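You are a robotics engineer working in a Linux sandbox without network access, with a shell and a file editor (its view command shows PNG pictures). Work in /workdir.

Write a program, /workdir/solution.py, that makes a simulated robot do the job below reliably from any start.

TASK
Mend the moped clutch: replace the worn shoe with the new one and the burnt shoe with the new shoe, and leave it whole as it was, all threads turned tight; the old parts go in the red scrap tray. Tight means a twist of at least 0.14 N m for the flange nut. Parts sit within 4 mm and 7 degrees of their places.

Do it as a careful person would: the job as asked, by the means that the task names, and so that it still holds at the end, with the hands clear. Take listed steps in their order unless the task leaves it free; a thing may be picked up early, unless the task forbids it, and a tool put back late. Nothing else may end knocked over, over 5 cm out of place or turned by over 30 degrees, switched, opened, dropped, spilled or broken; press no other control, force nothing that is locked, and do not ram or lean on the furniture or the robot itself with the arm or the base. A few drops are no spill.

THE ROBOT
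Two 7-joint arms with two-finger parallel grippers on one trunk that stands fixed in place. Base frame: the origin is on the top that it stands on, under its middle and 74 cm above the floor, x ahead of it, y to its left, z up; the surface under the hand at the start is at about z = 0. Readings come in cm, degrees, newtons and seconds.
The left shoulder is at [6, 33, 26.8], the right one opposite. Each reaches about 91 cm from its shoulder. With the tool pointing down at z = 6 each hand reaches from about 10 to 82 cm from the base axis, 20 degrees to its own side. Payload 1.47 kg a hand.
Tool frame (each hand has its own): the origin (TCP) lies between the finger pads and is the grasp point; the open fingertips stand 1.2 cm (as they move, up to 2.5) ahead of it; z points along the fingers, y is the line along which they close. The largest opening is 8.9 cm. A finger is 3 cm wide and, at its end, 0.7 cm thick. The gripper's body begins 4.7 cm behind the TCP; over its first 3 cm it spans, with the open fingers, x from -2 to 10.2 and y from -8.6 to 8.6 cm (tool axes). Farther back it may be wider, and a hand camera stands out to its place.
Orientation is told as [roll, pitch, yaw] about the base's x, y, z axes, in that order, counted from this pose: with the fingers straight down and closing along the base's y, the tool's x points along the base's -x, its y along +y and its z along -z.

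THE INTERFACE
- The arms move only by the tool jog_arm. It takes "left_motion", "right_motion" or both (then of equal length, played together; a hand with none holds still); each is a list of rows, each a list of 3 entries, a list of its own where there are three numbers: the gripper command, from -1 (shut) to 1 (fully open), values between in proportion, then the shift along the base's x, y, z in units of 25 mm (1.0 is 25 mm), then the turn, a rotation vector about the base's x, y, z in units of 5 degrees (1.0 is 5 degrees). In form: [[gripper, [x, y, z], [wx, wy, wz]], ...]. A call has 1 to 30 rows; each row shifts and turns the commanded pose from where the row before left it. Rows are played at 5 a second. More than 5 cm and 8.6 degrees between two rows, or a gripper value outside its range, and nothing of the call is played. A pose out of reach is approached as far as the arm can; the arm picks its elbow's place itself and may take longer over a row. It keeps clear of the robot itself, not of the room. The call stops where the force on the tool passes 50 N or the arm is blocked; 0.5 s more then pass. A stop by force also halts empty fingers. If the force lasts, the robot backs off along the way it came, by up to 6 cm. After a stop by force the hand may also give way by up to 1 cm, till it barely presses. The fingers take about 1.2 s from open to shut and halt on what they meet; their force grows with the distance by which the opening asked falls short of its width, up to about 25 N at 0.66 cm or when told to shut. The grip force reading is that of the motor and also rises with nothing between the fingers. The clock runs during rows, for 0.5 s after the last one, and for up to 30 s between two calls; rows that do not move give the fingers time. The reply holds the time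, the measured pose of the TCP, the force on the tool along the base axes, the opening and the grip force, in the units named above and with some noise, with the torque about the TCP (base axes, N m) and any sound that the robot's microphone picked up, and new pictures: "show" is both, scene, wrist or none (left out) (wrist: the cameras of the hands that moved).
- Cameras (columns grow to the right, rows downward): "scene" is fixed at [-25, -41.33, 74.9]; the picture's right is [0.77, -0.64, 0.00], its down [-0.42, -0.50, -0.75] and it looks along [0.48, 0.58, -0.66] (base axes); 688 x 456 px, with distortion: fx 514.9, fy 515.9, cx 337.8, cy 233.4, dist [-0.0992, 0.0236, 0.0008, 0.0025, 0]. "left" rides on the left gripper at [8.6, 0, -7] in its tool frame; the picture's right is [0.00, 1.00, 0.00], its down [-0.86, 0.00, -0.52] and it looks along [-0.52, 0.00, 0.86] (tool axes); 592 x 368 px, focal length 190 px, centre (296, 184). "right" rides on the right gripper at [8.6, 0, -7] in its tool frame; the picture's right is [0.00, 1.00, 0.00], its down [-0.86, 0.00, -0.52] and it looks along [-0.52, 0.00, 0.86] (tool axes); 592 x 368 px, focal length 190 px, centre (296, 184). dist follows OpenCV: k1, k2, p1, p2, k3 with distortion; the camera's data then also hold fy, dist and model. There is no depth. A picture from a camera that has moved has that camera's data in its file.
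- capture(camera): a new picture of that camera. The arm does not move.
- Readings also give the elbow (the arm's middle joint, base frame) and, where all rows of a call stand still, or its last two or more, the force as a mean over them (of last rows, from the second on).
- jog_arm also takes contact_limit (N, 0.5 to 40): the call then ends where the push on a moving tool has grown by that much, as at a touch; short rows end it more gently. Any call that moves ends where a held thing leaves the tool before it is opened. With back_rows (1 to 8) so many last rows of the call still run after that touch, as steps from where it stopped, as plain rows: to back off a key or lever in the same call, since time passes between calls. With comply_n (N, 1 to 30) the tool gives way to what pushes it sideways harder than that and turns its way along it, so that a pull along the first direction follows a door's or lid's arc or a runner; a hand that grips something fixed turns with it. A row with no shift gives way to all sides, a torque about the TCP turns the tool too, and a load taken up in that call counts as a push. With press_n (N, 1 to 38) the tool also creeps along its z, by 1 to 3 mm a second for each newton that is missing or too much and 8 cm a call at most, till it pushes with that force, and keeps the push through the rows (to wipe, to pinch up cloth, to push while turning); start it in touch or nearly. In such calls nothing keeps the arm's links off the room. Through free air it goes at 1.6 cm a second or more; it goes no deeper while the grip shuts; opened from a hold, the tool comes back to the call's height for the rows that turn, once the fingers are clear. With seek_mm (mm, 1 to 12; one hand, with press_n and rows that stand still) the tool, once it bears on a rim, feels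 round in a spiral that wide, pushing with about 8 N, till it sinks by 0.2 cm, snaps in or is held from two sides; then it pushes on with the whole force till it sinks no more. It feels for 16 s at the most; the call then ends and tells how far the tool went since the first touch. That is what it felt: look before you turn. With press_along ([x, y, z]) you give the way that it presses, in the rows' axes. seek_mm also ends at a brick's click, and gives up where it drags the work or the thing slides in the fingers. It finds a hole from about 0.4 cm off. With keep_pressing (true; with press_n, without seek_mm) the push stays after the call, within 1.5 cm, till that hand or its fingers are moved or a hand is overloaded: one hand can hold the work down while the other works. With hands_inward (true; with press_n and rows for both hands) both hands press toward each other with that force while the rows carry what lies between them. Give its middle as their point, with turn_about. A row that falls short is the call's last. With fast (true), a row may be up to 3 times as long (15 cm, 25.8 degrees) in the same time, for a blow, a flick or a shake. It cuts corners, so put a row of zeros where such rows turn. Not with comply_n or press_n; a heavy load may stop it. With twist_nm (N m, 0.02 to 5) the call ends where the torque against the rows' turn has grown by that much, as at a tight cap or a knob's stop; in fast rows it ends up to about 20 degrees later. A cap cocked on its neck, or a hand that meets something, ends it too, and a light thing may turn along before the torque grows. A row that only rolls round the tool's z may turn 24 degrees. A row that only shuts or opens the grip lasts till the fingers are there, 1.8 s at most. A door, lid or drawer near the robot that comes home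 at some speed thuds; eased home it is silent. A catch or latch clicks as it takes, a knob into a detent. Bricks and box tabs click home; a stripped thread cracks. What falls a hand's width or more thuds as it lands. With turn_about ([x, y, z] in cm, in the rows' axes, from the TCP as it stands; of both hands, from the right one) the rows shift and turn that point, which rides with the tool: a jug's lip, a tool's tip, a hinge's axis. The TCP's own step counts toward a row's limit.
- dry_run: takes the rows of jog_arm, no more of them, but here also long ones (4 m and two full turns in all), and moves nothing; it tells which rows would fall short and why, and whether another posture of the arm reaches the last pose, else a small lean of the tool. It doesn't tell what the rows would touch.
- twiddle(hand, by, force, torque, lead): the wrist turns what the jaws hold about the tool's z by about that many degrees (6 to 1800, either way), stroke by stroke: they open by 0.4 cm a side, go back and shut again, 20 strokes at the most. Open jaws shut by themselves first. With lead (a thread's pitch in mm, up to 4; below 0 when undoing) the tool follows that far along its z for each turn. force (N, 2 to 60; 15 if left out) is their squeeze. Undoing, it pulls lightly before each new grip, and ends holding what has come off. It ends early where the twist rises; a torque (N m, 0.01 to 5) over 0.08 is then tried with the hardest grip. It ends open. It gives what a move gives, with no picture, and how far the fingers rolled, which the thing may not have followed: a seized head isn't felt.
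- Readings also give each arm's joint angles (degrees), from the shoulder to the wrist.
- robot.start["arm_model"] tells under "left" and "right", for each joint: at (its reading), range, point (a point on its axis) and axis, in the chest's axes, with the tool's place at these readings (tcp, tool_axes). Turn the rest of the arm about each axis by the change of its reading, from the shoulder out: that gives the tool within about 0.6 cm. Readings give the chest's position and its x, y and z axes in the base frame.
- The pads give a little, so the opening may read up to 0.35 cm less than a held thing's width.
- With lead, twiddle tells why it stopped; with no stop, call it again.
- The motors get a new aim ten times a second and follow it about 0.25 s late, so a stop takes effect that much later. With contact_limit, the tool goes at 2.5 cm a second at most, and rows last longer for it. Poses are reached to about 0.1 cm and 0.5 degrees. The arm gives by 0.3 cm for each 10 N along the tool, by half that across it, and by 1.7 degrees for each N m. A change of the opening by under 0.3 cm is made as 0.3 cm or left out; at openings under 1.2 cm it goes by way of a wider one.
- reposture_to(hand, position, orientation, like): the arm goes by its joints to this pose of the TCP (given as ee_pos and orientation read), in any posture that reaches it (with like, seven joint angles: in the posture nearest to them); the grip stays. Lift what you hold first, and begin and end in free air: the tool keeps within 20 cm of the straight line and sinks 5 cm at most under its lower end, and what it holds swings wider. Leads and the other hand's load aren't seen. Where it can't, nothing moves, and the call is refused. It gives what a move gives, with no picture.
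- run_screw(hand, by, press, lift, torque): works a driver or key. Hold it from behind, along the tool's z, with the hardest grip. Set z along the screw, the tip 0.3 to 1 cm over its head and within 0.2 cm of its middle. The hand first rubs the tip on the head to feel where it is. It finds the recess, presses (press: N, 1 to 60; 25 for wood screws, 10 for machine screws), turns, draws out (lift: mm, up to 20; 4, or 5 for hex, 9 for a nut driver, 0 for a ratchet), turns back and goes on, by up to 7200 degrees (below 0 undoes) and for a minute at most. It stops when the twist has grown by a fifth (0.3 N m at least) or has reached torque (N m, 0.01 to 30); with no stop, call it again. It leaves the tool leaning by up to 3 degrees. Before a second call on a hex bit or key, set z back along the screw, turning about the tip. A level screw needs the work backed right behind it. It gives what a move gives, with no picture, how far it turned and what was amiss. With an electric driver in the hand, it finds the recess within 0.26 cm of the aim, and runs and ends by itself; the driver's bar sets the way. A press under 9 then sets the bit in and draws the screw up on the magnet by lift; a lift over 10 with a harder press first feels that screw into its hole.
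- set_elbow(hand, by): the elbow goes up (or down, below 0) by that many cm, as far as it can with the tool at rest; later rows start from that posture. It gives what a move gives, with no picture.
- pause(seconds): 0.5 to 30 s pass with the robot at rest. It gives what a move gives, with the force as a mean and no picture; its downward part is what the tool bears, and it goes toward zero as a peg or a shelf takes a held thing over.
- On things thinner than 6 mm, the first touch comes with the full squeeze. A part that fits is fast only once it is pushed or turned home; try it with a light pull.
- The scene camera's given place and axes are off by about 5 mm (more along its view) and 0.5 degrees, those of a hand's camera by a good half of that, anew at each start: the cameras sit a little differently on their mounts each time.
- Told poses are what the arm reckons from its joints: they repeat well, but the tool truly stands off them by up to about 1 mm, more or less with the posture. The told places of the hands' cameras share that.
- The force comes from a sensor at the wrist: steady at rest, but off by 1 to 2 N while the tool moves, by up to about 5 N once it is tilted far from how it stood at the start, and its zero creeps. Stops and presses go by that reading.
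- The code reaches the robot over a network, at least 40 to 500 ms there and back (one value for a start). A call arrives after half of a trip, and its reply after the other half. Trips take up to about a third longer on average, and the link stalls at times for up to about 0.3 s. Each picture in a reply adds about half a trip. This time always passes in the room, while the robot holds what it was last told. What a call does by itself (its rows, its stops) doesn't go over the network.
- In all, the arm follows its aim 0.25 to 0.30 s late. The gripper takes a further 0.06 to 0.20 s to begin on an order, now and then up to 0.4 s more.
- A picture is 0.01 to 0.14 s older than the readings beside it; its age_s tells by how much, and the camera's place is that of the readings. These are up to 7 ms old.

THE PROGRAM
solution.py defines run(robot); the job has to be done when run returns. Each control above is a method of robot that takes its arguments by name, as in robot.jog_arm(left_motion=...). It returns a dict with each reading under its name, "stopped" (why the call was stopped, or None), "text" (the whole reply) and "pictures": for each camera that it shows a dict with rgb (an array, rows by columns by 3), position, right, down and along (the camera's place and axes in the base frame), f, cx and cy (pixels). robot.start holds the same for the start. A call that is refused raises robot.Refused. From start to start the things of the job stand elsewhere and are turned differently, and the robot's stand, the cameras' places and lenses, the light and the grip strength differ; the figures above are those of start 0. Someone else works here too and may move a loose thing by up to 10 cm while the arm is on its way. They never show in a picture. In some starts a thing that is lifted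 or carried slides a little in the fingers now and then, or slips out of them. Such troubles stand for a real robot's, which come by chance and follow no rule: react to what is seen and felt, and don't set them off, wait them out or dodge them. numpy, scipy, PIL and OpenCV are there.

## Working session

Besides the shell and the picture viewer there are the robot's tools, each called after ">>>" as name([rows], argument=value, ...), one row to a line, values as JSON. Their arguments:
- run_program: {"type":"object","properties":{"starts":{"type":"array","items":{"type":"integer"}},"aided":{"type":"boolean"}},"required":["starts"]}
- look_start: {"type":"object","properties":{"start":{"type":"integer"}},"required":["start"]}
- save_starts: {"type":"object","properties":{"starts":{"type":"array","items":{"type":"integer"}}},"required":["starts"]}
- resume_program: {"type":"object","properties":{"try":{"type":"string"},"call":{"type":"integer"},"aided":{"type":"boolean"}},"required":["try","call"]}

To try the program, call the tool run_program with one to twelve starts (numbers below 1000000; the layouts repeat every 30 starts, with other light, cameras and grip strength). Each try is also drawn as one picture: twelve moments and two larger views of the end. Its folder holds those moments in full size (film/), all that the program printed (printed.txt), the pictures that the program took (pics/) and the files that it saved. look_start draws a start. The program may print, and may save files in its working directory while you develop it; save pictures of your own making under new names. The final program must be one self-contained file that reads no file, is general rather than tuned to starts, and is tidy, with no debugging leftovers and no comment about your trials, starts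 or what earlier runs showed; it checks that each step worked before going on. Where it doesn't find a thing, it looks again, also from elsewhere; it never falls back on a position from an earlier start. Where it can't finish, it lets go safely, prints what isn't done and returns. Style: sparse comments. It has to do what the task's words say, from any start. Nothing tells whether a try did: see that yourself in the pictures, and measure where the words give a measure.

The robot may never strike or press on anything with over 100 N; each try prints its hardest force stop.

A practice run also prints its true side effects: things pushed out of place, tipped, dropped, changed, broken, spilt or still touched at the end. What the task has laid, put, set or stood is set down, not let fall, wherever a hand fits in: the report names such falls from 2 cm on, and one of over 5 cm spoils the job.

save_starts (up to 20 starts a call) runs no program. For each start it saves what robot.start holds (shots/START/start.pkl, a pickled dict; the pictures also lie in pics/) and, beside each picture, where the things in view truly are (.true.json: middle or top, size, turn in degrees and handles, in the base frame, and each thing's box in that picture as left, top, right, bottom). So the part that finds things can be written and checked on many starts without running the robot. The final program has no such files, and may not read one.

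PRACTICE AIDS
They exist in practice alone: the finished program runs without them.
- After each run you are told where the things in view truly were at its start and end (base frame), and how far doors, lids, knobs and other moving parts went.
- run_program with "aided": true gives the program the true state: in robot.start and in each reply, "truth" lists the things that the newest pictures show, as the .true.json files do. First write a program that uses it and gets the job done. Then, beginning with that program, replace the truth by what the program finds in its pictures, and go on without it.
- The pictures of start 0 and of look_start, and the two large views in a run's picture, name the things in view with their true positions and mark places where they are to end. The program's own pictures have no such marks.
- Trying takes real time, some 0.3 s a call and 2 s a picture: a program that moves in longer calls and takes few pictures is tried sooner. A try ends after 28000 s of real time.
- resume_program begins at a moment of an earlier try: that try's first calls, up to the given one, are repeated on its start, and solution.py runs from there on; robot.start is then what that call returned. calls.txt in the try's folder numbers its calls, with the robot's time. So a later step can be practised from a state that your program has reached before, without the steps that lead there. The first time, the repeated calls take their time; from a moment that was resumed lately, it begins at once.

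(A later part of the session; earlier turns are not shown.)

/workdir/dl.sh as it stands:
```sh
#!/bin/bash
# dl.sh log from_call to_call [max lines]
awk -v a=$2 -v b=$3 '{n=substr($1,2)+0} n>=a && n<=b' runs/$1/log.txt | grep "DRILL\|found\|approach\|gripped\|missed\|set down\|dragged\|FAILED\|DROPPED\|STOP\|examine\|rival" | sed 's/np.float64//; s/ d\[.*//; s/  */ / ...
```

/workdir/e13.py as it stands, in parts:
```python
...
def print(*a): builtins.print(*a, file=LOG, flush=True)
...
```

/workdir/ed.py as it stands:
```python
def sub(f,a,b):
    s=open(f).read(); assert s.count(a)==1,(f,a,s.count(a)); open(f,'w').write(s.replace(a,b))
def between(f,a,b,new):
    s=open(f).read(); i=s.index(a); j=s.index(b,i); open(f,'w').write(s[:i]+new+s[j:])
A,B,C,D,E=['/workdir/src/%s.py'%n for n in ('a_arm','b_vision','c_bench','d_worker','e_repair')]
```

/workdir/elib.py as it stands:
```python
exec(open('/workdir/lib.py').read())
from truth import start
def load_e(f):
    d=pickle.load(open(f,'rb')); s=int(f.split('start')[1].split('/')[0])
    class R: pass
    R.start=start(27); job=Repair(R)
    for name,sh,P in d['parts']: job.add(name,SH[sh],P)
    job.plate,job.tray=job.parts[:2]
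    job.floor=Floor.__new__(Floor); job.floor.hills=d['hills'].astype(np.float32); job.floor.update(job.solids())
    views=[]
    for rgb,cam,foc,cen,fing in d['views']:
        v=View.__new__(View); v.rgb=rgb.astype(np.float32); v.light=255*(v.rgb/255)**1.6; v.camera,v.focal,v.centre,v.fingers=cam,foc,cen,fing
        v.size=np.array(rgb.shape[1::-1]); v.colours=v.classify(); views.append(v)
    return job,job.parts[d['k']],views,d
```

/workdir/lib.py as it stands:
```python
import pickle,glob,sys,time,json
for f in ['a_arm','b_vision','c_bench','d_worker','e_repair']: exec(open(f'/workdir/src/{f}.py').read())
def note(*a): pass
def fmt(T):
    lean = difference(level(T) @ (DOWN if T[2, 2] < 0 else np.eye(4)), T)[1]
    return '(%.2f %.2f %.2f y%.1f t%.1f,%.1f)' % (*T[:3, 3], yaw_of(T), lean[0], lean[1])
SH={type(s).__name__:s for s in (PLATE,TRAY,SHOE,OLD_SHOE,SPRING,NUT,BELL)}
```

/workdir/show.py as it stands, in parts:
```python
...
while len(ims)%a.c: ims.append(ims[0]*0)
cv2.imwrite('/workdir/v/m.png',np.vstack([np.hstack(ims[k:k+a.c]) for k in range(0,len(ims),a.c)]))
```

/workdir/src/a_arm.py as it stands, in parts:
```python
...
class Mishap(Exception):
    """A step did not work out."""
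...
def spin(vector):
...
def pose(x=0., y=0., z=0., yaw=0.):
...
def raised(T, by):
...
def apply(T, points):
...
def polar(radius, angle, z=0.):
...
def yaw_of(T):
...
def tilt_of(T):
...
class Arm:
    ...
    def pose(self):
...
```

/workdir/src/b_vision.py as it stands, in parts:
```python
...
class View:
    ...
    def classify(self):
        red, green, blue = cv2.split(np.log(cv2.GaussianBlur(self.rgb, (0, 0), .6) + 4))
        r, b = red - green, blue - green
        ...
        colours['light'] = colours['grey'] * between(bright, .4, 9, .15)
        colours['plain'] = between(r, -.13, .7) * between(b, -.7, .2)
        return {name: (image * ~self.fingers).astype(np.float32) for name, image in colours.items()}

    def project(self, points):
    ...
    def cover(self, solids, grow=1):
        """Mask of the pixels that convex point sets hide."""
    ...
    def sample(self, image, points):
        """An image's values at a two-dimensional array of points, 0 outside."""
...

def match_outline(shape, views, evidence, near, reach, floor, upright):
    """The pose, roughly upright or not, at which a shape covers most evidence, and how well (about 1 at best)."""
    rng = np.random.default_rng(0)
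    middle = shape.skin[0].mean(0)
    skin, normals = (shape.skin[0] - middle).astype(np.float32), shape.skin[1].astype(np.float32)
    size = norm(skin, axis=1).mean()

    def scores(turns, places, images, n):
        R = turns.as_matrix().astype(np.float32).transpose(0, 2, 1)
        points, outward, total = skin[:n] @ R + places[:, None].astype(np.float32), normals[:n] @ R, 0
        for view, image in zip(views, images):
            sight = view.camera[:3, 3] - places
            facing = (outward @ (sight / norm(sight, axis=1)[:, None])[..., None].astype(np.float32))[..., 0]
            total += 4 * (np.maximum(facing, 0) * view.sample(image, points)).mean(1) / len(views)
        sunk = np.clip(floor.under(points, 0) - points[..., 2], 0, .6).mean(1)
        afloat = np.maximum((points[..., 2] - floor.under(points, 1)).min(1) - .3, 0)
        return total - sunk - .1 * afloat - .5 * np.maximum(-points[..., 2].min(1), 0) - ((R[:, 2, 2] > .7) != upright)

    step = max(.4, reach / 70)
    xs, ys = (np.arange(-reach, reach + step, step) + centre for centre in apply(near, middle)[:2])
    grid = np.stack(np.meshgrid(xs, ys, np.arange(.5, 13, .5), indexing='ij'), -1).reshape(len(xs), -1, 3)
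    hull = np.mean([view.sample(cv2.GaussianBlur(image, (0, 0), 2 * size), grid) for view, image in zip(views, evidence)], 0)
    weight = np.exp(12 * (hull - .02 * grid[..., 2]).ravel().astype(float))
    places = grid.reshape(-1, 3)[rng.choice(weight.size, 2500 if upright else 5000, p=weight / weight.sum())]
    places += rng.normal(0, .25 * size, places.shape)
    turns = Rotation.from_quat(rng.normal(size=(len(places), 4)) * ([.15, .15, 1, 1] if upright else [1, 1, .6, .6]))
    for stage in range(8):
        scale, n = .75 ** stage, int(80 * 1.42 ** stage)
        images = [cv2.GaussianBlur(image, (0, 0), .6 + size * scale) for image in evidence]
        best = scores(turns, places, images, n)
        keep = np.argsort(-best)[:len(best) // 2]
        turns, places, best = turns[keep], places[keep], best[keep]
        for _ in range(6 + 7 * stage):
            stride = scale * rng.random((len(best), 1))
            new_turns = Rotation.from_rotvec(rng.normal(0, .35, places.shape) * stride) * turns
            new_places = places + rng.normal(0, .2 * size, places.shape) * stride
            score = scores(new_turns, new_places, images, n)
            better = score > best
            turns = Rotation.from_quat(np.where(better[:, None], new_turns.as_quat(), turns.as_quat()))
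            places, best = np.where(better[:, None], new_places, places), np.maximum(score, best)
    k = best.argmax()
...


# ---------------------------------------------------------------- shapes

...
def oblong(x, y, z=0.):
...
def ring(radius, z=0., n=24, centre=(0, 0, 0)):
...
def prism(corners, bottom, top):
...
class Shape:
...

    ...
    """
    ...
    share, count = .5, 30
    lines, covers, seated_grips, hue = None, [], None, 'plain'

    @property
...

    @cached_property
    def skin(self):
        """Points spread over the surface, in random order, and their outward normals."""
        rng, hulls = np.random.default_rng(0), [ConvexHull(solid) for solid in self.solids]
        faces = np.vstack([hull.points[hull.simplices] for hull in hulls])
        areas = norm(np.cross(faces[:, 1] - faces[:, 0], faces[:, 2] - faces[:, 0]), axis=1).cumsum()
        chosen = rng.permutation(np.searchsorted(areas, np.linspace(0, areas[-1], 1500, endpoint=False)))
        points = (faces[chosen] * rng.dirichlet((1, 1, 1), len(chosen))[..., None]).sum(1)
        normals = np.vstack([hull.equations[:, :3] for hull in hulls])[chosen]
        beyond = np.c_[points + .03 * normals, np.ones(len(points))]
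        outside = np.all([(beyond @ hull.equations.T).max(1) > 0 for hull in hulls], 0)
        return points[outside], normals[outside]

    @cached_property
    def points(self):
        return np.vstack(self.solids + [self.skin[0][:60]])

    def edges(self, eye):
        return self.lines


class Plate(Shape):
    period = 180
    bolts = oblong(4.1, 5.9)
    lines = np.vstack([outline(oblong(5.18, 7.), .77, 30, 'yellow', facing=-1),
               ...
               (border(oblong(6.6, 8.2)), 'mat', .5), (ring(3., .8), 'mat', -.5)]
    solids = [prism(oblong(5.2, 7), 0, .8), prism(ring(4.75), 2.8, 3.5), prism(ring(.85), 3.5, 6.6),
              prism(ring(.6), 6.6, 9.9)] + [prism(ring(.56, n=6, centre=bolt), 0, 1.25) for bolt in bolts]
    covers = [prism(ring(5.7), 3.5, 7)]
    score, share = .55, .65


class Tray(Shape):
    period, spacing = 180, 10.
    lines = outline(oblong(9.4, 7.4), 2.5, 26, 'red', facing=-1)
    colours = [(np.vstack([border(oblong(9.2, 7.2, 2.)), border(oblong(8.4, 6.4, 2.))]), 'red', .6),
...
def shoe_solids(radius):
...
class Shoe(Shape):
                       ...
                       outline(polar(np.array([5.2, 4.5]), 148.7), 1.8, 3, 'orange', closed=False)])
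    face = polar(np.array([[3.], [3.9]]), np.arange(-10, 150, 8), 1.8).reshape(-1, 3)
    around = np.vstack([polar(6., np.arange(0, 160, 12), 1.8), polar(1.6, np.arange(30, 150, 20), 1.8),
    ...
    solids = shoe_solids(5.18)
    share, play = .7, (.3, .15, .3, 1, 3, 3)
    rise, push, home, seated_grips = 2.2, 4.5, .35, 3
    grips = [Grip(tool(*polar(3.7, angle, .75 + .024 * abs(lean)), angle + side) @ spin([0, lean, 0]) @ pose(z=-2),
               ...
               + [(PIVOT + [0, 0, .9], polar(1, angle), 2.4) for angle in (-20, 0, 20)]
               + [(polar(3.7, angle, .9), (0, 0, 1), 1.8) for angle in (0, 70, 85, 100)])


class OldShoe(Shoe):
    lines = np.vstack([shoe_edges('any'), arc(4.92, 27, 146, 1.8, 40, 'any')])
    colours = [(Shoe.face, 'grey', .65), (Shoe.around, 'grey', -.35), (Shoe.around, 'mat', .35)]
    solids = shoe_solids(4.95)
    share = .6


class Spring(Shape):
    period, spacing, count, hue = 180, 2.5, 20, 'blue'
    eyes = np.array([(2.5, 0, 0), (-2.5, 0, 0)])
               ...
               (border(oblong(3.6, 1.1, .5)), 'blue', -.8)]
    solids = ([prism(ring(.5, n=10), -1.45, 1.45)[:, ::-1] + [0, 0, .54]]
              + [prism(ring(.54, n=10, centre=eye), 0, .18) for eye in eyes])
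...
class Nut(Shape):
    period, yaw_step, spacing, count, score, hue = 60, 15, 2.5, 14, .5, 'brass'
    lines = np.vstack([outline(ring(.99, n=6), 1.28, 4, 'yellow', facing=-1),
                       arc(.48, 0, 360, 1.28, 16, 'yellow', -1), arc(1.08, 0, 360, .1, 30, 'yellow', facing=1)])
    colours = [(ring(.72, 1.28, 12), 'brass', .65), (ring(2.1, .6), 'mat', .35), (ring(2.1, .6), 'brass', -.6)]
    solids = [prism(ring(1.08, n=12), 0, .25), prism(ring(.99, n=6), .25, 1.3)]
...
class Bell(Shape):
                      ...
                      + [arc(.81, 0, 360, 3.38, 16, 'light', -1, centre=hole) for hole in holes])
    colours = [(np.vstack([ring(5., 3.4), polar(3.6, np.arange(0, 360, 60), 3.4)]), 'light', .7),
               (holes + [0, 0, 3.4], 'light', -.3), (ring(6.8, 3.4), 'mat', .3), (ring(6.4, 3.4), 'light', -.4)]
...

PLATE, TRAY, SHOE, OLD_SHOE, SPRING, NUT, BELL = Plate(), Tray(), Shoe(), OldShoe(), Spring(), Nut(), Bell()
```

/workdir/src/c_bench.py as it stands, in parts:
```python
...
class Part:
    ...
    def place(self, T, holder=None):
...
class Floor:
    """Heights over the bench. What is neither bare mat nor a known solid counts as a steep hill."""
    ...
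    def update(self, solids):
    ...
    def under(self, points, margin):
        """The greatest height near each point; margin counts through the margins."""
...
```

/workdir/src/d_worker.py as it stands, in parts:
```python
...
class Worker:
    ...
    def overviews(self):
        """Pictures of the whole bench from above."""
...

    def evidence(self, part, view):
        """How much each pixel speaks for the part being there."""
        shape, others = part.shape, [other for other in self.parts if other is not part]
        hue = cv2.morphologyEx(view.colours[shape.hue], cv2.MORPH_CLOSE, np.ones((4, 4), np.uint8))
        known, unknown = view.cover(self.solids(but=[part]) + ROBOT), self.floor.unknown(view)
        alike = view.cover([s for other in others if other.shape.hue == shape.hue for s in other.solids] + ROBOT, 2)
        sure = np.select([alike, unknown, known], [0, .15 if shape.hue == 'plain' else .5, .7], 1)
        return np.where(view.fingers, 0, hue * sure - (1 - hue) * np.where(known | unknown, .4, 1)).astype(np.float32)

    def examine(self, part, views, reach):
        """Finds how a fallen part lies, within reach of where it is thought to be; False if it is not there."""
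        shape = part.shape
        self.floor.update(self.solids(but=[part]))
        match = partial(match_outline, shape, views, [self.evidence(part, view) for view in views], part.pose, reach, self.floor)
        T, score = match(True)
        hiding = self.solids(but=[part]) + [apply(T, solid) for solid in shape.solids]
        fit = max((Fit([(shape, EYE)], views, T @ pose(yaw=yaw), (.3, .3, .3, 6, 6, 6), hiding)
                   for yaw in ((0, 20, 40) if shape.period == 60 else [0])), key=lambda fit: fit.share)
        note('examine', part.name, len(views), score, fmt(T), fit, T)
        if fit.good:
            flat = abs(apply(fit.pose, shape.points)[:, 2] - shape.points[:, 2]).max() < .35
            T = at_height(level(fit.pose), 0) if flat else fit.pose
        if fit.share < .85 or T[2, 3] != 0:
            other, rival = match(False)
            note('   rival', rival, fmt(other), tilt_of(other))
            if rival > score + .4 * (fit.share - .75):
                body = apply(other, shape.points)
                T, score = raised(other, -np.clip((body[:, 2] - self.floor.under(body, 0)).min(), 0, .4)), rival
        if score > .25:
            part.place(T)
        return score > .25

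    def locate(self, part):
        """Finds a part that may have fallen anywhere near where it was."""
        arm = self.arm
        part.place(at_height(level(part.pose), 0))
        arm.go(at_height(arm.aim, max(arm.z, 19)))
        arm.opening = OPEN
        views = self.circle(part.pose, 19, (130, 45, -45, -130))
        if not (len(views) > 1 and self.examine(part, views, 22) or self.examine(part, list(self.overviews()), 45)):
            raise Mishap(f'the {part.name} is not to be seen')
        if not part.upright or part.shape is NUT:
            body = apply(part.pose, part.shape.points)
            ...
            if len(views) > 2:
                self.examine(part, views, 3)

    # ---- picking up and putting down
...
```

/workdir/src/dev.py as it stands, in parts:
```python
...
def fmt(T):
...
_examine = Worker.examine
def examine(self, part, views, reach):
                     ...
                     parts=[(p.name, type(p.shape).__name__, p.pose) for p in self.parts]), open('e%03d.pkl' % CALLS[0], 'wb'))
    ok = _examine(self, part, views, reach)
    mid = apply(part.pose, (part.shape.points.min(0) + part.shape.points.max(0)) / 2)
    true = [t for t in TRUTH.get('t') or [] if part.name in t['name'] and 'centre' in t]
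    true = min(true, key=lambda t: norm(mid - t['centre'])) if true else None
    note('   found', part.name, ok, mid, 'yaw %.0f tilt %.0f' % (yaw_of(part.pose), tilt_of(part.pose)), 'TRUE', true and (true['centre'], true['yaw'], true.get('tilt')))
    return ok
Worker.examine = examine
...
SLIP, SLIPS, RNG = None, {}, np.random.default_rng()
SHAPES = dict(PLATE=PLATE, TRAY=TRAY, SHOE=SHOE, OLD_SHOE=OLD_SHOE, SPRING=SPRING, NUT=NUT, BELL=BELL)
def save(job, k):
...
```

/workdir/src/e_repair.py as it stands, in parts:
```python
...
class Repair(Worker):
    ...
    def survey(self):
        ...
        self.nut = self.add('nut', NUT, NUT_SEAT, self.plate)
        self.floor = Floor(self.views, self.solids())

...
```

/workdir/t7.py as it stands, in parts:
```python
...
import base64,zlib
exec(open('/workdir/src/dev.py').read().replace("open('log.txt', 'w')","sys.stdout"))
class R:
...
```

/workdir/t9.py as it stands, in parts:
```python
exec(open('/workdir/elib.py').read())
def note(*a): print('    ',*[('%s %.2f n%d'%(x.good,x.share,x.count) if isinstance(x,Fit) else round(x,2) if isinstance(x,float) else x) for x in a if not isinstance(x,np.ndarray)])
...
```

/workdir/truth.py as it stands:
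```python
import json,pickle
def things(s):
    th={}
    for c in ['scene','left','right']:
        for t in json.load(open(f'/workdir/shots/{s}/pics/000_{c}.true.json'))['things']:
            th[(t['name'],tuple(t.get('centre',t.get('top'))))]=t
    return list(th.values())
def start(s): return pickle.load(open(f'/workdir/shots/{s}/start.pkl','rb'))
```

```bash
cd /workdir && ./dl.sh 030_start17 763 817 | grep -v "approach\|gripped"; echo; ./dl.sh 030_start19 100 230 | grep -v "approach\|gripped"; echo;  ./dl.sh 030_start17 346 762 26 | grep -v examine; ls runs/030_start{17,19}/e*.pkl | tr '\n' ' ' | sed 's/runs.030_start//g'
```

```text
[770 1432] ===== DRILL bell True (20.84 1.11 11.53 y8.4 t0.1,-0.2)
[785 1451] examine bell 4 0.17 (20.19 1.96 4.67 y156.7 t38.3,23.5) BAD n0 0.00
[785 1451] rival 0.16 (20.27 1.85 4.94 y157.7 t40.8,25.9) 48.29
[785 1451] found bell False [20.84 1.11 2.5 ] yaw 8 tilt 0 TRUE ([21.1, 0.5, 6.5], -108.0, 44)
[812 1488] examine bell 8 0.07 (-19.53 11.43 6.92 y-98.3 t3.3,45.4) BAD n0 0.00
[812 1488] rival 0.08 (-19.52 11.80 7.49 y171.6 t12.6,-85.8) 94.01
[812 1488] found bell False [20.84 1.11 2.5 ] yaw 8 tilt 0 TRUE ([21.1, 0.5, 6.5], -108.0, 44)
[812 1488] FAILED Mishap('the bell is not to be seen') [('locate', 1057)]

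[113 353] examine spring 4 0.0 (49.65 28.08 1.06 y47.8 t11.0,38.1) BAD n0 0.00
[113 353] rival 0.0 (12.26 -8.79 2.28 y-66.6 t32.4,53.5) 117.76
[113 353] found spring False [30.01 8.59 0.52] yaw 12 tilt 0 TRUE ([28.6, 8.6, 1.3], -168.0, 0)
[140 385] examine spring 8 0.06 (-16.12 -30.01 8.00 y152.5 t25.1,30.6) BAD n7 0.13
[140 385] rival 0.07 (-16.57 -30.71 8.63 y141.6 t6.4,72.8) 107.65
[140 385] found spring False [30.01 8.59 0.52] yaw 12 tilt 0 TRUE ([28.6, 8.6, 1.3], -168.0, 0)
[140 385] FAILED Mishap('the spring is not to be seen') [('locate', 1057)]
[158 419] ===== DRILL new shoe True (33.59 3.68 11.31 y-129.4 t-0.1,0.1)
[173 439] examine new shoe 4 1.13 (40.86 -0.68 0.44 y-172.6 t1.5,-0.6) ok n671 1.00
[173 439] found new shoe True [40.96 -2.66 1.4 ] yaw -172 tilt 0 TRUE ([40.9, -2.5, 1.4], -172.0, 0)
[184 460] ===== DRILL bell True (29.86 5.77 11.29 y-7.2 t-0.1,-0.0)
[199 478] examine bell 4 0.12 (29.51 3.98 4.76 y-103.3 t-40.7,4.5) BAD n0 0.00
[199 478] rival 0.11 (48.45 7.48 10.69 y167.9 t-22.5,-72.2) 104.43
[199 478] found bell False [29.86 5.77 2.5 ] yaw -7 tilt 0 TRUE ([29.7, 5.8, 6.6], -75.0, 46)
[225 508] examine bell 8 0.2 (-12.48 -37.81 4.01 y165.1 t-18.5,41.4) BAD n0 0.00
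[225 508] rival 0.22 (-12.17 -37.76 5.56 y-155.7 t-70.3,54.9) 87.08
[225 508] found bell False [29.86 5.77 2.5 ] yaw -7 tilt 0 TRUE ([29.7, 5.8, 6.6], -75.0, 46)
[225 508] FAILED Mishap('the bell is not to be seen') [('locate', 1057)]

[347 740] approach nut 8.56 6 1.68 (32.03 9.92 2.80 y-100.6 t0.0,0.0)
[356 753] approach nut 28.33 4 1.68 (37.46 11.32 2.80 y58.2 t0.0,0.0)
[360 762] gripped nut 1.73 0.02 [ 0. -0.1 -0.5]
[362 766] ===== DRILL nut True (20.17 7.83 8.59 y141.9 t0.2,-0.1)
[377 786] rival 0.75 (15.58 8.94 1.45 y86.7 t23.9,39.3) 45.91
[377 786] found nut True [15.95 8.67 1.9 ] yaw 87 tilt 46 TRUE ([18.5, 15.3, 1.0], -37.0, 102)
[392 806] rival 0.56 (16.03 8.22 2.30 y-12.3 t16.1,4.2) 163.39
[392 806] found nut True [15.99 8.4 1.67] yaw -12 tilt 163 TRUE ([18.5, 15.3, 1.0], -37.0, 102)
[395 821] approach nut 80.89 15 2.0 (15.44 8.88 3.78 y-57.1 t2.8,-4.3)
[398 829] missed nut 0.0 -0.1
[414 855] rival 0.79 (16.03 8.35 2.61 y-8.3 t32.1,14.9) 144.62
[414 855] found nut True [15.85 8.68 2.05] yaw -8 tilt 145 TRUE ([18.5, 15.3, 1.0], -37.0, 102)
[429 874] rival 0.56 (16.23 8.30 2.37 y-9.4 t13.4,4.8) 165.73
[429 874] found nut True [16.17 8.45 1.74] yaw -9 tilt 166 TRUE ([18.5, 15.3, 1.0], -37.0, 102)
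[431 883] approach nut 80.11 8 2.0 (15.64 8.93 3.86 y-54.2 t2.3,-3.2)
[434 891] missed nut 0.0 0.05
[459 933] rival 0.79 (16.00 8.35 2.61 y-11.4 t33.0,13.8) 144.27
[459 933] found nut True [15.84 8.69 2.05] yaw -11 tilt 144 TRUE ([18.5, 15.3, 1.0], -37.0, 102)
[478 957] rival 0.55 (16.41 8.07 1.73 y-122.0 t-45.6,-17.8) 48.87
[478 957] found nut True [16.28 8.54 2.16] yaw -122 tilt 49 TRUE ([18.5, 15.3, 1.0], -37.0, 102)
17/e128.pkl 17/e143.pkl 17/e207.pkl 17/e242.pkl 17/e257.pkl 17/e288.pkl 17/e303.pkl 17/e338.pkl 17/e377.pkl 17/e392.pkl 17/e414.pkl 17/e429.pkl 17/e459.pkl 17/e478.pkl 17/e506.pkl 17/e521.pkl 17/e543.pkl 17/e558.pkl 17/e578.pkl 17/e597.pkl 17/e631.pkl 17/e650.pkl 17/e684.pkl 17/e703.pkl 17/e737.pkl 17/e756.pkl 17/e785.pkl 17/e812.pkl 17/e913.pkl 17/e932.pkl 17/e959.pkl 19/e113.pkl 19/e140.pkl 19/e173.pkl 19/e199.pkl 19/e225.pkl 19/e253.pkl 19/e268.pkl 19/e287.pkl 19/e302.pkl 19/e321.pkl 19/e336.pkl 19/e355.pkl 19/e370.pkl 19/e389.pkl 19/e404.pkl 19/e423.pkl 19/e438.pkl 19/e457.pkl 19/e472.pkl 19/e491.pkl 19/e506.pkl 19/e537.pkl 19/e560.pkl 19/e588.pkl 19/e604.pkl 19/e631.pkl 19/e646.pkl 19/e676.pkl 19/e691.pkl 19/e726.pkl 19/e745.pkl 19/e779.pkl 19/e794.pkl 19/e825.pkl 19/e840.pkl 19/e875.pkl 19/e894.pkl 19/e926.pkl 19/e941.pkl 
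```

```bash
cd /workdir && cat > se.py <<'EOF'
# se.py run_start/eNNN:view ...  crops round the true place
exec(open('/workdir/elib.py').read())
ims=[]
for a in sys.argv[1:]:
    f,k=a.split(':'); job,part,views,d=load_e('runs/%s.pkl'%f); v=views[int(k)]
    true=[t for t in d['truth'] or [] if part.name in t['name'] and 'centre' in t]
    c=min(true,key=lambda t:norm(part.pose[:3,3]-t['centre']))['centre'] if true else part.pose[:3,3]
    x,y=v.project(np.array(c,float)); w=75
    im=cv2.getRectSubPix(v.rgb[:,:,::-1].astype(np.uint8),(2*w,2*w),(float(x),float(y))); im=cv2.resize(im,None,fx=2,fy=2,interpolation=cv2.INTER_CUBIC); im=(255*(im/255.)**.75).astype(np.uint8)
    cv2.putText(im,a[-12:],(4,14),0,.5,(0,255,255),1); ims.append(im)
while len(ims)%4: ims.append(ims[0]*0)
cv2.imwrite('/workdir/v/m.png',np.vstack([np.hstack(ims[k:k+4]) for k in range(0,len(ims),4)]))
EOF
python se.py 030_start17/e785:0 030_start17/e785:2 030_start19/e199:1 030_start19/e113:1 030_start17/e377:0 030_start17/e377:2 030_start14/e865:1 030_start14/e532:1;  ./dl.sh 030_start19 231 565 14 | grep -v examine;  ./dl.sh 030_start19 566 900 30 | grep -v "examine\|rival"
```

```text
[232 523] approach spring 4.33 1 1.04 (42.16 3.88 2.72 y84.5 t0.0,0.0)
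[236 531] gripped spring 1.05 -0.08 [0.5 0.5 0.4]
[238 534] ===== DRILL spring True (35.08 6.11 7.85 y56.7 t-0.0,-0.2)
[253 554] rival 0.84 (37.79 0.43 0.75 y176.9 t-62.6,3.3) 62.69
[253 554] found spring True [37.81 0.89 0.7 ] yaw 177 tilt 63 TRUE ([37.9, 0.9, 0.5], -5.0, 93)
[268 570] rival 0.75 (37.86 0.44 0.59 y175.6 t-45.7,3.1) 45.76
[268 570] found spring True [37.89 0.81 0.75] yaw 176 tilt 46 TRUE ([37.9, 0.9, 0.5], -5.0, 93)
[270 581] approach spring 46.21 23 0 (37.94 1.56 4.07 y90.0 t-15.0,0.0)
[273 588] dragged spring [0.91 3.38 0. ] (37.94 1.56 4.07 y90.0 t-15.0,0.0) (38.93 4.95 3.06 y90.1 t-15.2,0.1) None
[287 608] rival 0.85 (37.80 0.49 1.18 y179.4 t47.2,-5.2) 132.5
[287 608] found spring True [37.85 0.87 0.59] yaw 179 tilt 132 TRUE ([37.9, 0.9, 0.5], -5.0, 93)
[567 1010] approach nut 5.71 6 1.68 (34.00 15.95 2.80 y-100.2 t0.0,0.0)
[571 1018] gripped nut 1.68 -0.03 [ 0.5 0.6 -0.3]
[573 1021] ===== DRILL nut True (33.13 3.07 11.85 y105.3 t-0.1,-0.1)
[588 1036] found nut True [47.66 2.77 1.24] yaw -5 tilt 61 TRUE None
[604 1065] found nut True [47.99 2.71 1.23] yaw 37 tilt 46 TRUE None
[607 1079] approach nut 45.03 13 2.0 (47.30 2.84 2.65 y-13.5 t1.1,-0.3)
[610 1086] gripped nut 2.13 -0.06 [0.5 0.7 0.2]
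[616 1103] set down nut 0.07 (41.86 12.04 1.45 y-14.5 t15.4,4.4) (41.47 13.07 2.91 y-73.4 t-28.8,-8.7)
[631 1121] found nut True [42.01 11.2 1.23] yaw 94 tilt 46 TRUE None
[646 1137] found nut True [41.99 11.16 1.22] yaw 9 tilt 46 TRUE None
[648 1147] approach nut 17.07 127 2.0 (41.93 11.10 2.64 y135.8 t2.5,-2.4)
[651 1154] gripped nut 2.13 0.04 [ 0.3 0.9 -0.4]
[656 1163] set down nut 0.09 (41.99 11.87 1.10 y-14.5 t0.1,-0.2) (41.62 12.80 2.83 y105.6 t-43.7,-12.2)
[676 1189] found nut True [42.2 11.33 1.23] yaw 98 tilt 46 TRUE None
[691 1205] found nut True [42.15 11.32 1.22] yaw 19 tilt 46 TRUE None
[693 1215] approach nut 20.87 129 2.0 (41.68 11.47 2.97 y145.9 t-4.6,-15.0)
[696 1222] gripped nut 2.07 0.04 [ 0.3 0.7 -0.5]
[701 1234] set down nut 0.13 (23.94 18.06 1.04 y-93.9 t0.1,-0.4) (25.39 18.87 2.57 y25.9 t-26.2,54.0)
```

View /workdir/v/m.png

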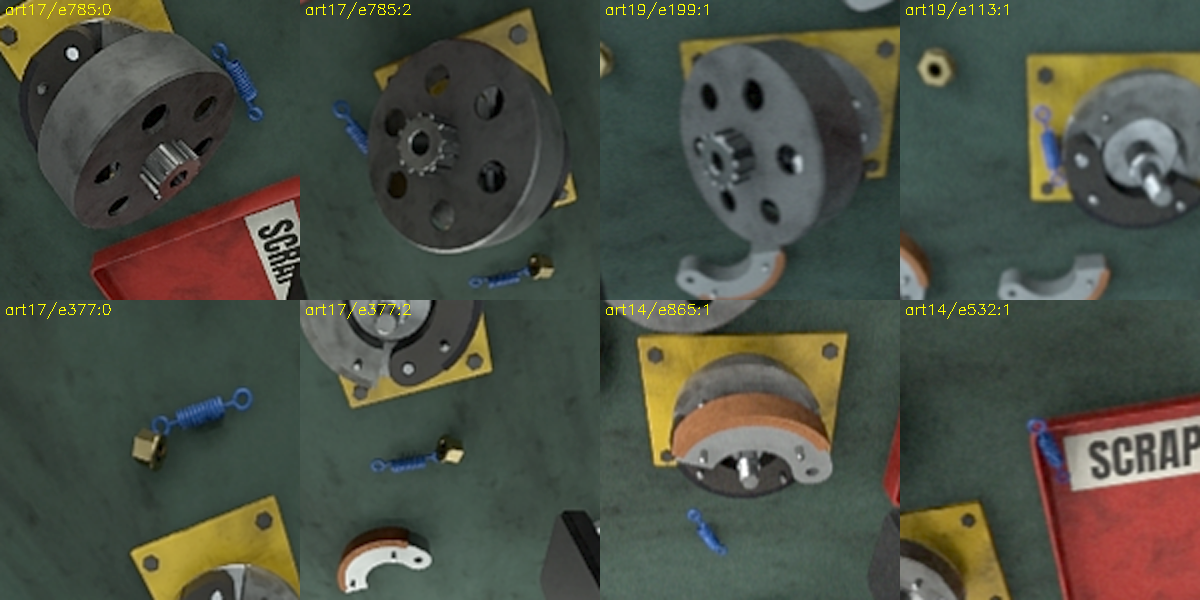

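```bash
cd /workdir && python - <<'EOF'
exec(open('/workdir/ed.py').read())
# colours
sub(B,"""        colours['plain'] = between(r, -.13, .7) * between(b, -.7, .2)
""","""        colours['plain'] = between(r, -.13, .3) * between(b, -.35, .2)
        colours['bluish'] = between(b, .14, 9)
""")
between(B,"def match_outline(","# ---------------------------------------------------------------- shapes",'''def match_outline(shape, views, evidence, near, reach, floor, upright):
    """The pose, roughly upright or not, at which a shape covers most evidence, and how well (about 1 at best).

    evidence holds, for each view, an image for each of the shape's hues.
    """
    rng = np.random.default_rng(0)
    skin, normals = (shape.skin[0] - shape.middle).astype(np.float32), shape.skin[1].astype(np.float32)
    hue, size = shape.hue_at(shape.skin[0]), norm(skin, axis=1).mean()

    def scores(turns, places, blurred, n):
        R = turns.as_matrix().astype(np.float32).transpose(0, 2, 1)
        points, outward, total = skin[:n] @ R + places[:, None].astype(np.float32), normals[:n] @ R, 0
        for view, images in zip(views, blurred):
            sight = view.camera[:3, 3] - places
            facing = (outward @ (sight / norm(sight, axis=1)[:, None])[..., None].astype(np.float32))[..., 0]
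            for k, image in enumerate(images):
                mine = hue[:n] == k
                total += 4 * (np.maximum(facing[:, mine], 0) * view.sample(image, points[:, mine])).sum(1) / n / len(views)
        ground, z = floor.under(points, 0), points[..., 2]
        sunk = np.clip(ground - z - .2 * (ground > 0), 0, .5).mean(1) + np.maximum(-z.min(1), 0)
        afloat = np.maximum((z - floor.under(points, 1)).min(1) - .2, 0)
        steady = np.exp(60 * ((R[:, :, 2] @ shape.rests.T).max(1) - 1))
        return total - .5 * sunk - .1 * afloat + .06 * steady * (ground.max(1) < 1) - ((R[:, 2, 2] > .7) != upright)

    step = max(.4, reach / 70)
    xs, ys = (np.arange(-reach, reach + step, step) + centre for centre in apply(near, shape.middle)[:2])
    grid = np.stack(np.meshgrid(xs, ys, np.arange(.5, 11, .5), indexing='ij'), -1).reshape(len(xs), -1, 3)
    hull = np.mean([view.sample(cv2.GaussianBlur(np.max(images, 0), (0, 0), 2 * size), grid)
                    for view, images in zip(views, evidence)], 0)
    above = grid[..., 2] - floor.under(grid, 4)
    weight = np.exp(12 * hull.astype(float) - .5 * np.maximum(above - size, 0)).ravel()
    places = grid.reshape(-1, 3)[rng.choice(weight.size, 3000 if upright else 5000, p=weight / weight.sum())]
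    places += rng.normal(0, .25 * size, places.shape)
    turns = Rotation.from_quat(rng.normal(size=(len(places), 4)) * ([.15, .15, 1, 1] if upright else [1, 1, .6, .6]))
    for stage in range(8):
        scale, n = .75 ** stage, int(80 * 1.42 ** stage)
        blurred = [[cv2.GaussianBlur(image, (0, 0), .6 + size * scale) for image in images] for images in evidence]
        best = scores(turns, places, blurred, n)
        keep = np.argsort(-best)[:len(best) // 2]
        turns, places, best = turns[keep], places[keep], best[keep]
        for _ in range(6 + 7 * stage):
            stride = scale * rng.random((len(best), 1))
            new_turns = Rotation.from_rotvec(rng.normal(0, .35, places.shape) * stride) * turns
            new_places = places + rng.normal(0, .2 * size, places.shape) * stride
            score = scores(new_turns, new_places, blurred, n)
            better = score > best
            turns = Rotation.from_quat(np.where(better[:, None], new_turns.as_quat(), turns.as_quat()))
            places, best = np.where(better[:, None], new_places, places), np.maximum(score, best)
    k = best.argmax()
    return pose(*places[k]) @ spin(turns[k].as_rotvec(degrees=True)) @ pose(*-shape.middle), float(best[k])


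''')
sub(B,"lines, covers, seated_grips, hue = None, [], None, 'plain'","lines, covers, seated_grips, hues = None, [], None, ['plain']")
sub(B,"""    def edges(self, eye):
        return self.lines
""","""    @cached_property
    def middle(self):
        return self.skin[0].mean(0)

    @cached_property
    def rests(self):
        \"\"\"The directions that can point up while it lies on a level top.\"\"\"
        planes = ConvexHull(self.points).equations
        feet = self.middle - planes[:, :3] * (planes @ [*self.middle, 1])[:, None]
        return -planes[(feet @ planes[:, :3].T + planes[:, 3]).max(1) < 1e-3, :3]

    def hue_at(self, points):
        return np.zeros(len(points), int)

    def edges(self, eye):
        return self.lines
""")
sub(B,"""class Plate(Shape):
    period = 180
""","""class Plate(Shape):
    period, hues = 180, ['brass']
""")
sub(B,"""    solids = [prism(oblong(5.2, 7), 0, .8), prism(ring(4.75), 2.8, 3.5), prism(ring(.85), 3.5, 6.6),
              prism(ring(.6), 6.6, 9.9)] + [prism(ring(.56, n=6, centre=bolt), 0, 1.25) for bolt in bolts]
    covers = [prism(ring(5.7), 3.5, 7)]
    score, share = .55, .65
""","""    solids = [prism(oblong(5.2, 7), 0, .8)]
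    covers = [prism(ring(5.7), 2.8, 7), prism(ring(1.6), 7, 9.9)]
    score, share = .55, .65


class Carrier(Shape):
    solids = ([prism(ring(4.75), 2.8, 3.5), prism(ring(.85), 3.5, 6.6), prism(ring(.6), 6.6, 9.9)]
              + [prism(ring(.56, n=6, centre=bolt), 0, 1.25) for bolt in Plate.bolts])
""")
sub(B,"period, spacing = 180, 10.\n","period, spacing, hues = 180, 10., ['red']\n")
sub(B,"""    share, play = .7, (.3, .15, .3, 1, 3, 3)
""","""    share, play, hues = .7, (.3, .15, .3, 1, 3, 3), ['plain', 'orange']
""")
sub(B,"""for angle in (0, 70, 85, 100)])

""","""for angle in (0, 70, 85, 100)])

    def hue_at(self, points):
        return (norm(points[:, :2], axis=1) > 4.5) & (points[:, 1] > .44 * points[:, 0]) & (len(self.hues) > 1)

""")
sub(B,"""    solids = shoe_solids(4.95)
    share = .6
""","""    solids = shoe_solids(4.95)
    share, hues = .6, ['plain']
""")
sub(B,"count, hue = 180, 2.5, 20, 'blue'","count, hues = 180, 2.5, 20, ['bluish']")
sub(B,"score, hue = 60, 15, 2.5, 14, .5, 'brass'","score, hues = 60, 15, 2.5, 14, .5, ['brass']")
sub(B,"PLATE, TRAY, SHOE, OLD_SHOE, SPRING, NUT, BELL = Plate(), Tray(), Shoe(), OldShoe(), Spring(), Nut(), Bell()",
"PLATE, CARRIER, TRAY = Plate(), Carrier(), Tray()\nSHOE, OLD_SHOE, SPRING, NUT, BELL = Shoe(), OldShoe(), Spring(), Nut(), Bell()")
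sub(E,"""        self.floor = Floor(self.views""","""        self.add('carrier', CARRIER, EYE, self.plate)
        self.floor = Floor(self.views""")
between(D,"    def evidence(","    def locate(",'''    def evidence(self, part, view):
        """For each of the part's hues, how much each pixel speaks for that hue of the part being there."""
        others = [other for other in self.parts if other is not part]
        known, unknown = view.cover(self.solids(but=[part]) + ROBOT), self.floor.unknown(view)
        bare, images = ~known & ~unknown, []
        for hue in part.shape.hues:
            alike = view.cover([s for other in others if hue in other.shape.hues for s in other.solids] + ROBOT, 2)
            has = cv2.morphologyEx(view.colours[hue], cv2.MORPH_CLOSE, np.ones((4, 4), np.uint8))
            has = np.maximum(has, .8 * bare * (1 - view.colours['mat']))
            sure = np.select([alike, unknown], [.05, .1 if hue == 'plain' else .4], 1)
            images.append(np.where(view.fingers, 0, has * sure - (1 - has) * np.where(bare, 1, .5)).astype(np.float32))
        return images

    def rested(self, shape, T):
        """A pose near T at which a shape lies still on the bare mat, or T where it leans on something."""
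        up = max(shape.rests, key=lambda up: up @ T[2, :3])
        turn = np.degrees(np.cross(T[:3, :3] @ up, [0, 0, 1]))
        middle, body = apply(T, shape.middle), apply(T, shape.points)
        level_pose = pose(*middle) @ spin(turn) @ pose(*-middle) @ T
        level_pose = raised(level_pose, -apply(level_pose, shape.points)[:, 2].min())
        moved = abs(apply(level_pose, shape.points) - body)[:, 2].max()
        return level_pose if moved < (.35 if self.floor.under(body, 1).any() else .8) else T

    def examine(self, part, views, reach):
        """Finds how a fallen part lies within reach of where it is thought to be, and how sure that is."""
        shape = part.shape
        self.floor.update(self.solids(but=[part]))
        evidence = [self.evidence(part, view) for view in views]
        T, score = match_outline(shape, views, evidence, part.pose, reach, self.floor, True)
        hiding = self.solids(but=[part]) + [apply(T, solid) for solid in shape.solids]
        fit = max((Fit([(shape, EYE)], views, T @ pose(yaw=yaw), (.3, .3, .3, 6, 6, 6), hiding)
                   for yaw in ((0, 20, 40) if shape.period == 60 else [0])), key=lambda fit: fit.share)
        note('examine', part.name, len(views), score, fmt(T), fit, T)
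        T = self.rested(shape, fit.pose if fit.good else T)
        if fit.share < .9 or abs(T[2, 3]) > .1:
            other, rival = match_outline(shape, views, evidence, part.pose, reach, self.floor, False)
            note('   rival', rival, fmt(other), tilt_of(other))
            if rival > score + .3 * max(fit.share - .75, -.15):
                return self.rested(shape, other), rival
        return T, score

''')
sub(D,"""        if not (len(views) > 1 and self.examine(part, views, 22) or self.examine(part, list(self.overviews()), 45)):
            raise Mishap(f'the {part.name} is not to be seen')
""","""        T, score = self.examine(part, views, 22) if len(views) > 1 else (None, 0)
        if score < .3:
            far, rival = self.examine(part, list(self.overviews()), 45)
            T, score = (far, rival) if rival > .35 else (T, score)
        if score < .08:
            raise Mishap(f'the {part.name} is not to be seen')
        part.place(T)
""")
sub(D,"""                self.examine(part, views, 3)
""","""                part.place(self.examine(part, views, 3)[0])
""")
F='/workdir/src/dev.py'
sub(F,"""    ok = _examine(self, part, views, reach)
    mid = apply(part.pose,""","""    T, ok = _examine(self, part, views, reach)
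    mid = apply(T,""")
sub(F,"""(yaw_of(part.pose), tilt_of(part.pose)), 'TRUE', true and (true['centre'], true['yaw'], true.get('tilt')))
    return ok""","""(yaw_of(T), tilt_of(T)), 'TRUE', true and (true['centre'], true['yaw'], true.get('tilt')))
    return T, ok""")
sub(F,"SHAPES = dict(PLATE=PLATE,","SHAPES = dict(CARRIER=CARRIER, PLATE=PLATE,")
sub('/workdir/lib.py',"(PLATE,TRAY","(CARRIER,PLATE,TRAY")
sub('/workdir/elib.py',"    job.plate,job.tray=job.parts[:2]\n","    job.plate,job.tray=job.parts[:2]\n    if not any(p.shape is CARRIER for p in job.parts): job.add('carrier',CARRIER,EYE,job.plate)\n")
EOF
cat > t9.py <<'EOF'
exec(open('/workdir/elib.py').read())
L=[]
def note(*a): L.append(' '.join('%.2f'%x.share if isinstance(x,Fit) else '%.2f'%x for x in a if isinstance(x,(Fit,float))))
for f in sys.argv[1:]:
    job,part,views,d=load_e('runs/'+f+'.pkl'); t=time.time(); L.clear(); T,s=job.examine(part,views,d['reach'])
    mid = apply(T, (part.shape.points.min(0) + part.shape.points.max(0)) / 2)
    true=[t for t in d['truth'] or [] if part.name in t['name'] and 'centre' in t]; true=min(true,key=lambda t:norm(mid-t['centre'])) if true else None
    print(f[-12:],part.name,L,mid.round(1),'y%.0f t%.0f'%(yaw_of(T),tilt_of(T)),'TRUE',true and (true['centre'],true['yaw'],true.get('tilt')),'%.0fs'%(time.time()-t))
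EOF
python - <<'EOF'
exec(open('/workdir/lib.py').read())
for s in (NUT,SPRING,SHOE,BELL): print(type(s).__name__, sorted(set(np.degrees(np.arccos(np.clip(s.rests[:,2],-1,1))).round().tolist())), len(s.rests))
EOF
S=030_start; python t9.py ${S}17/e{785,377,392,242,288} ${S}19/e{113,199,253,268,588,604,646} ${S}14/e{865,532} 029_start5/e109 029_start13/e{213,434} 029_start24/e089 029_start27/e057
```

```text
Nut [0.0, 95.0, 102.0, 180.0] 32
Spring [0.0, 94.0, 126.0, 162.0] 20
Shoe [0.0, 90.0, 159.0, 163.0, 180.0] 31
Bell [0.0, 90.0, 180.0] 80
start17/e785 bell ['0.41 0.00', '0.40 48.90'] [21.4  0.4  6.3] y157 t49 TRUE ([21.1, 0.5, 6.5], -108.0, 44) 5s
start17/e377 nut ['0.77 0.47', '0.74 103.82'] [18.5 15.4  1. ] y49 t102 TRUE ([18.5, 15.3, 1.0], -37.0, 102) 5s
start17/e392 nut ['-0.01 0.21', '0.03 101.64'] [17.1  8.8  1.6] y169 t102 TRUE ([18.5, 15.3, 1.0], -37.0, 102) 5s
start17/e242 spring ['1.08 0.65', '1.11 160.64'] [27.5 -0.   0.8] y99 t161 TRUE ([27.6, -0.1, 0.5], 100.0, 135) 5s
start17/e288 new shoe ['0.68 0.34', '0.71 89.86'] [27.1 12.   1.7] y18 t90 TRUE ([27.1, 12.0, 1.6], -71.0, 90) 5s
start19/e113 spring ['0.06 0.00', '0.14 94.67'] [28.7  8.5  1.4] y-14 t95 TRUE ([28.6, 8.6, 1.3], -168.0, 0) 5s
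start19/e199 bell ['0.37 0.00', '0.37 46.76'] [29.6  5.8  6.7] y-27 t47 TRUE ([29.7, 5.8, 6.6], -75.0, 46) 5s
start19/e253 spring ['1.01 0.53', '1.05 161.62'] [37.9  0.7  0.5] y176 t162 TRUE ([37.9, 0.9, 0.5], -5.0, 93) 5s
start19/e268 spring ['0.93 0.47', '0.92 93.54'] [38.   0.9  0.8] y-20 t94 TRUE ([37.9, 0.9, 0.5], -5.0, 93) 5s
start19/e588 nut ['0.87 0.49', '0.88 179.76'] [47.8  2.8  0.7] y80 t180 TRUE None 5s
start19/e604 nut ['1.08 0.54', '1.06 179.50'] [47.9  2.8  0.7] y54 t180 TRUE None 5s
start19/e646 nut ['1.12 0.51', '1.14 178.13'] [41.9 11.3  0.7] y-119 t180 TRUE None 6s
start14/e865 new shoe ['0.53 0.34', '0.49 49.70'] [34.7 14.8  3.6] y-148 t50 TRUE ([34.2, 16.1, 1.5], -17.0, 161) 5s
start14/e532 spring ['1.10 0.98', '1.10 155.09'] [ 37.9 -10.2   2.1] y11 t24 TRUE ([38.2, -10.1, 1.5], -169.0, 155) 5s
_start5/e109 bell ['0.77 0.49', '0.78 172.90'] [26.  26.8  2.7] y111 t173 TRUE ([26.0, 26.4, 2.7], 82.0, 169) 5s
start13/e213 burnt shoe ['1.01 0.73', '1.04 153.61'] [14.2  9.4  1.8] y-103 t154 TRUE ([14.0, 9.3, 1.5], 79.0, 161) 5s
start13/e434 spring ['1.28 0.87', '1.23 163.11'] [25.5 19.3  0.5] y175 t0 TRUE ([25.3, 19.3, 0.5], 175.0, 0) 5s
start24/e089 spring ['1.22 0.81', '1.23 164.01'] [20.  16.5  0.5] y177 t0 TRUE ([19.9, 16.5, 0.5], 177.0, 180) 5s
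start27/e057 nut ['1.11 0.97'] [31.3 16.3  0.7] y130 t0 TRUE ([31.4, 16.2, 0.7], -149.0, 0) 2s
```

```bash
cd /workdir && python - <<'EOF'
exec(open('/workdir/ed.py').read())
sub(B,"lines, covers, seated_grips, hues = None, [], None, ['plain']","lines, underside, covers, seated_grips, hues, lookalikes = None, None, [], None, ['plain'], [EYE]")
sub(B,"""        return self.lines

""","""        return self.lines if eye[2] > 0 or self.underside is None else self.underside

""")
sub(B,"""    face = polar(""","""    underside = lines * (np.arange(13) != 2)
    face = polar(""")
sub(B,"""    colours = [(Shoe.face""","""    underside = lines * (np.arange(13) != 2)
    colours = [(Shoe.face""")
sub(B,"""    solids = ([prism(ring(.5, n=10), -1.45, 1.45)[:, ::-1] + [0, 0, .54]]""","""    lookalikes = [pose(z=.54) @ spin([roll, 0, 0]) @ pose(z=-.54) for roll in range(0, 360, 45)]
    solids = ([prism(polar(.56, np.arange(22.5, 360, 45)), -1.45, 1.45)[:, ::-1] + [0, 0, .52]]""")
sub(B,"""    colours = [(ring(.72, 1.28, 12)""","""    underside = np.vstack([arc(1.08, 0, 360, 0, 30, 'yellow'), arc(.48, 0, 360, 0, 16, 'yellow', -1)])
    lookalikes = [pose(yaw=yaw) for yaw in (0, 20, 40)]
    colours = [(ring(.72, 1.28, 12)""")
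sub(B,"""    colours = [(np.vstack([ring(5., 3.4)""","""    underside = np.vstack([arc(5.65, 0, 360, 0, 80, 'any'), arc(5.33, 0, 360, 0, 80, 'light', -1)])
    lookalikes = [pose(yaw=yaw) for yaw in (0, 20, 40)]
    colours = [(np.vstack([ring(5., 3.4)""")
between(D,"        evidence = [self.evidence(part, view)","    def locate(",'''        evidence, found = [self.evidence(part, view) for view in views], []
        for upright in (True, False):
            guess, score = match_outline(shape, views, evidence, part.pose, reach, self.floor, upright)
            for T in (self.rested(shape, guess @ alike) for alike in shape.lookalikes):
                hiding = self.solids(but=[part]) + [apply(T, solid) for solid in shape.solids]
                fit = Fit([(shape, EYE)], views, T, (.3, .3, .3, 5, 5, 5), hiding, (4, 3, 2, 1.5))
                T = self.rested(shape, fit.pose) if fit.good else T
                found.append((score + .5 * max(fit.share - .55, 0) * fit.good, score, T))
                note('   guess', score, fit.share, tilt_of(T))
        _, score, T = max(found, key=lambda option: option[0])
        return T, score

''')
EOF
sed -i "s/def note(\*a): L.append(.*/def note(*a): L.append('%.2f|%.2f|%.0f'%a[1:])/; s/part.name,L,/part.name,' '.join(sorted(set(L),key=lambda s:-float(s.split('|')[1]))[:4]),/" t9.py
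S=030_start; python t9.py ${S}17/e{377,242,257,288} ${S}19/e{113,253,268,588,604,646} ${S}14/e532 029_start5/e109 029_start13/e{213,232,434} 029_start24/e{089,104} 029_start27/e057
```

```text
start17/e377 nut 0.74|0.55|102 0.74|0.55|95 0.74|0.53|95 0.77|0.49|2 [18.4 15.4  1. ] y-126 t2 TRUE ([18.5, 15.3, 1.0], -37.0, 102) 5s
start17/e242 spring 1.02|0.89|135 1.04|0.89|135 1.02|0.88|135 1.04|0.64|54 [27.6  0.   0.5] y100 t135 TRUE ([27.6, -0.1, 0.5], 100.0, 135) 5s
start17/e257 spring 0.58|0.81|135 0.63|0.77|135 0.63|0.62|165 0.58|0.56|4 [27.6 -0.   0.5] y100 t135 TRUE ([27.6, -0.1, 0.5], 100.0, 135) 6s
start17/e288 new shoe 0.68|0.35|0 0.72|0.00|90 [27.  12.   1.7] y18 t90 TRUE ([27.1, 12.0, 1.6], -71.0, 90) 5s
start19/e113 spring 0.09|0.89|10 0.09|0.83|16 0.09|0.61|153 0.09|0.54|114 [28.6  8.5  1.3] y-168 t10 TRUE ([28.6, 8.6, 1.3], -168.0, 0) 5s
start19/e253 spring 1.02|0.57|90 1.00|0.56|90 1.02|0.53|89 1.00|0.51|89 [37.7  0.8  0.5] y2 t90 TRUE ([37.9, 0.9, 0.5], -5.0, 93) 5s
start19/e268 spring 0.93|0.62|90 0.90|0.59|90 0.93|0.49|45 0.90|0.49|36 [37.8  0.9  0.5] y-169 t90 TRUE ([37.9, 0.9, 0.5], -5.0, 93) 6s
start19/e588 nut 0.88|0.90|180 0.88|0.89|180 0.88|0.87|180 0.87|0.60|13 [48.   2.8  0.7] y80 t180 TRUE None 5s
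start19/e604 nut 1.06|1.00|180 1.06|0.98|180 1.08|0.53|9 1.08|0.51|6 [47.9  2.8  0.7] y14 t180 TRUE None 5s
start19/e646 nut 1.14|0.97|180 1.14|0.96|180 1.12|0.52|0 1.12|0.51|0 [41.9 11.2  0.7] y-139 t180 TRUE None 5s
start14/e532 spring 1.06|0.98|24 1.06|0.97|23 1.06|0.90|32 1.06|0.86|156 [ 37.9 -10.2   2. ] y-172 t23 TRUE ([38.2, -10.1, 1.5], -169.0, 155) 5s
_start5/e109 bell 0.78|0.63|173 0.78|0.61|173 0.78|0.60|173 0.77|0.45|4 [26.  26.5  2.8] y89 t173 TRUE ([26.0, 26.4, 2.7], 82.0, 169) 5s
start13/e213 burnt shoe 1.04|0.91|157 1.01|0.73|19 [14.   9.4  1.6] y-102 t157 TRUE ([14.0, 9.3, 1.5], 79.0, 161) 5s
start13/e232 burnt shoe 1.04|0.87|157 1.02|0.68|19 [14.1  9.3  1.6] y-102 t157 TRUE ([14.0, 9.3, 1.5], 79.0, 161) 5s
start13/e434 spring 1.25|0.87|0 1.17|0.87|0 1.17|0.86|0 1.25|0.82|179 [25.5 19.3  0.5] y175 t0 TRUE ([25.3, 19.3, 0.5], 175.0, 0) 5s
start24/e089 spring 1.18|0.91|180 1.20|0.91|180 1.18|0.88|180 1.20|0.88|180 [20.  16.5  0.5] y177 t180 TRUE ([19.9, 16.5, 0.5], 177.0, 180) 5s
start24/e104 spring 1.16|0.91|180 1.04|0.91|180 1.04|0.89|180 1.16|0.89|180 [20.  16.5  0.5] y-4 t180 TRUE ([19.9, 16.5, 0.5], 177.0, 180) 6s
start27/e057 nut 1.11|0.96|0 1.11|0.95|0 1.11|0.94|0 1.07|0.72|180 [31.3 16.3  0.7] y130 t0 TRUE ([31.4, 16.2, 0.7], -149.0, 0) 5s
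```

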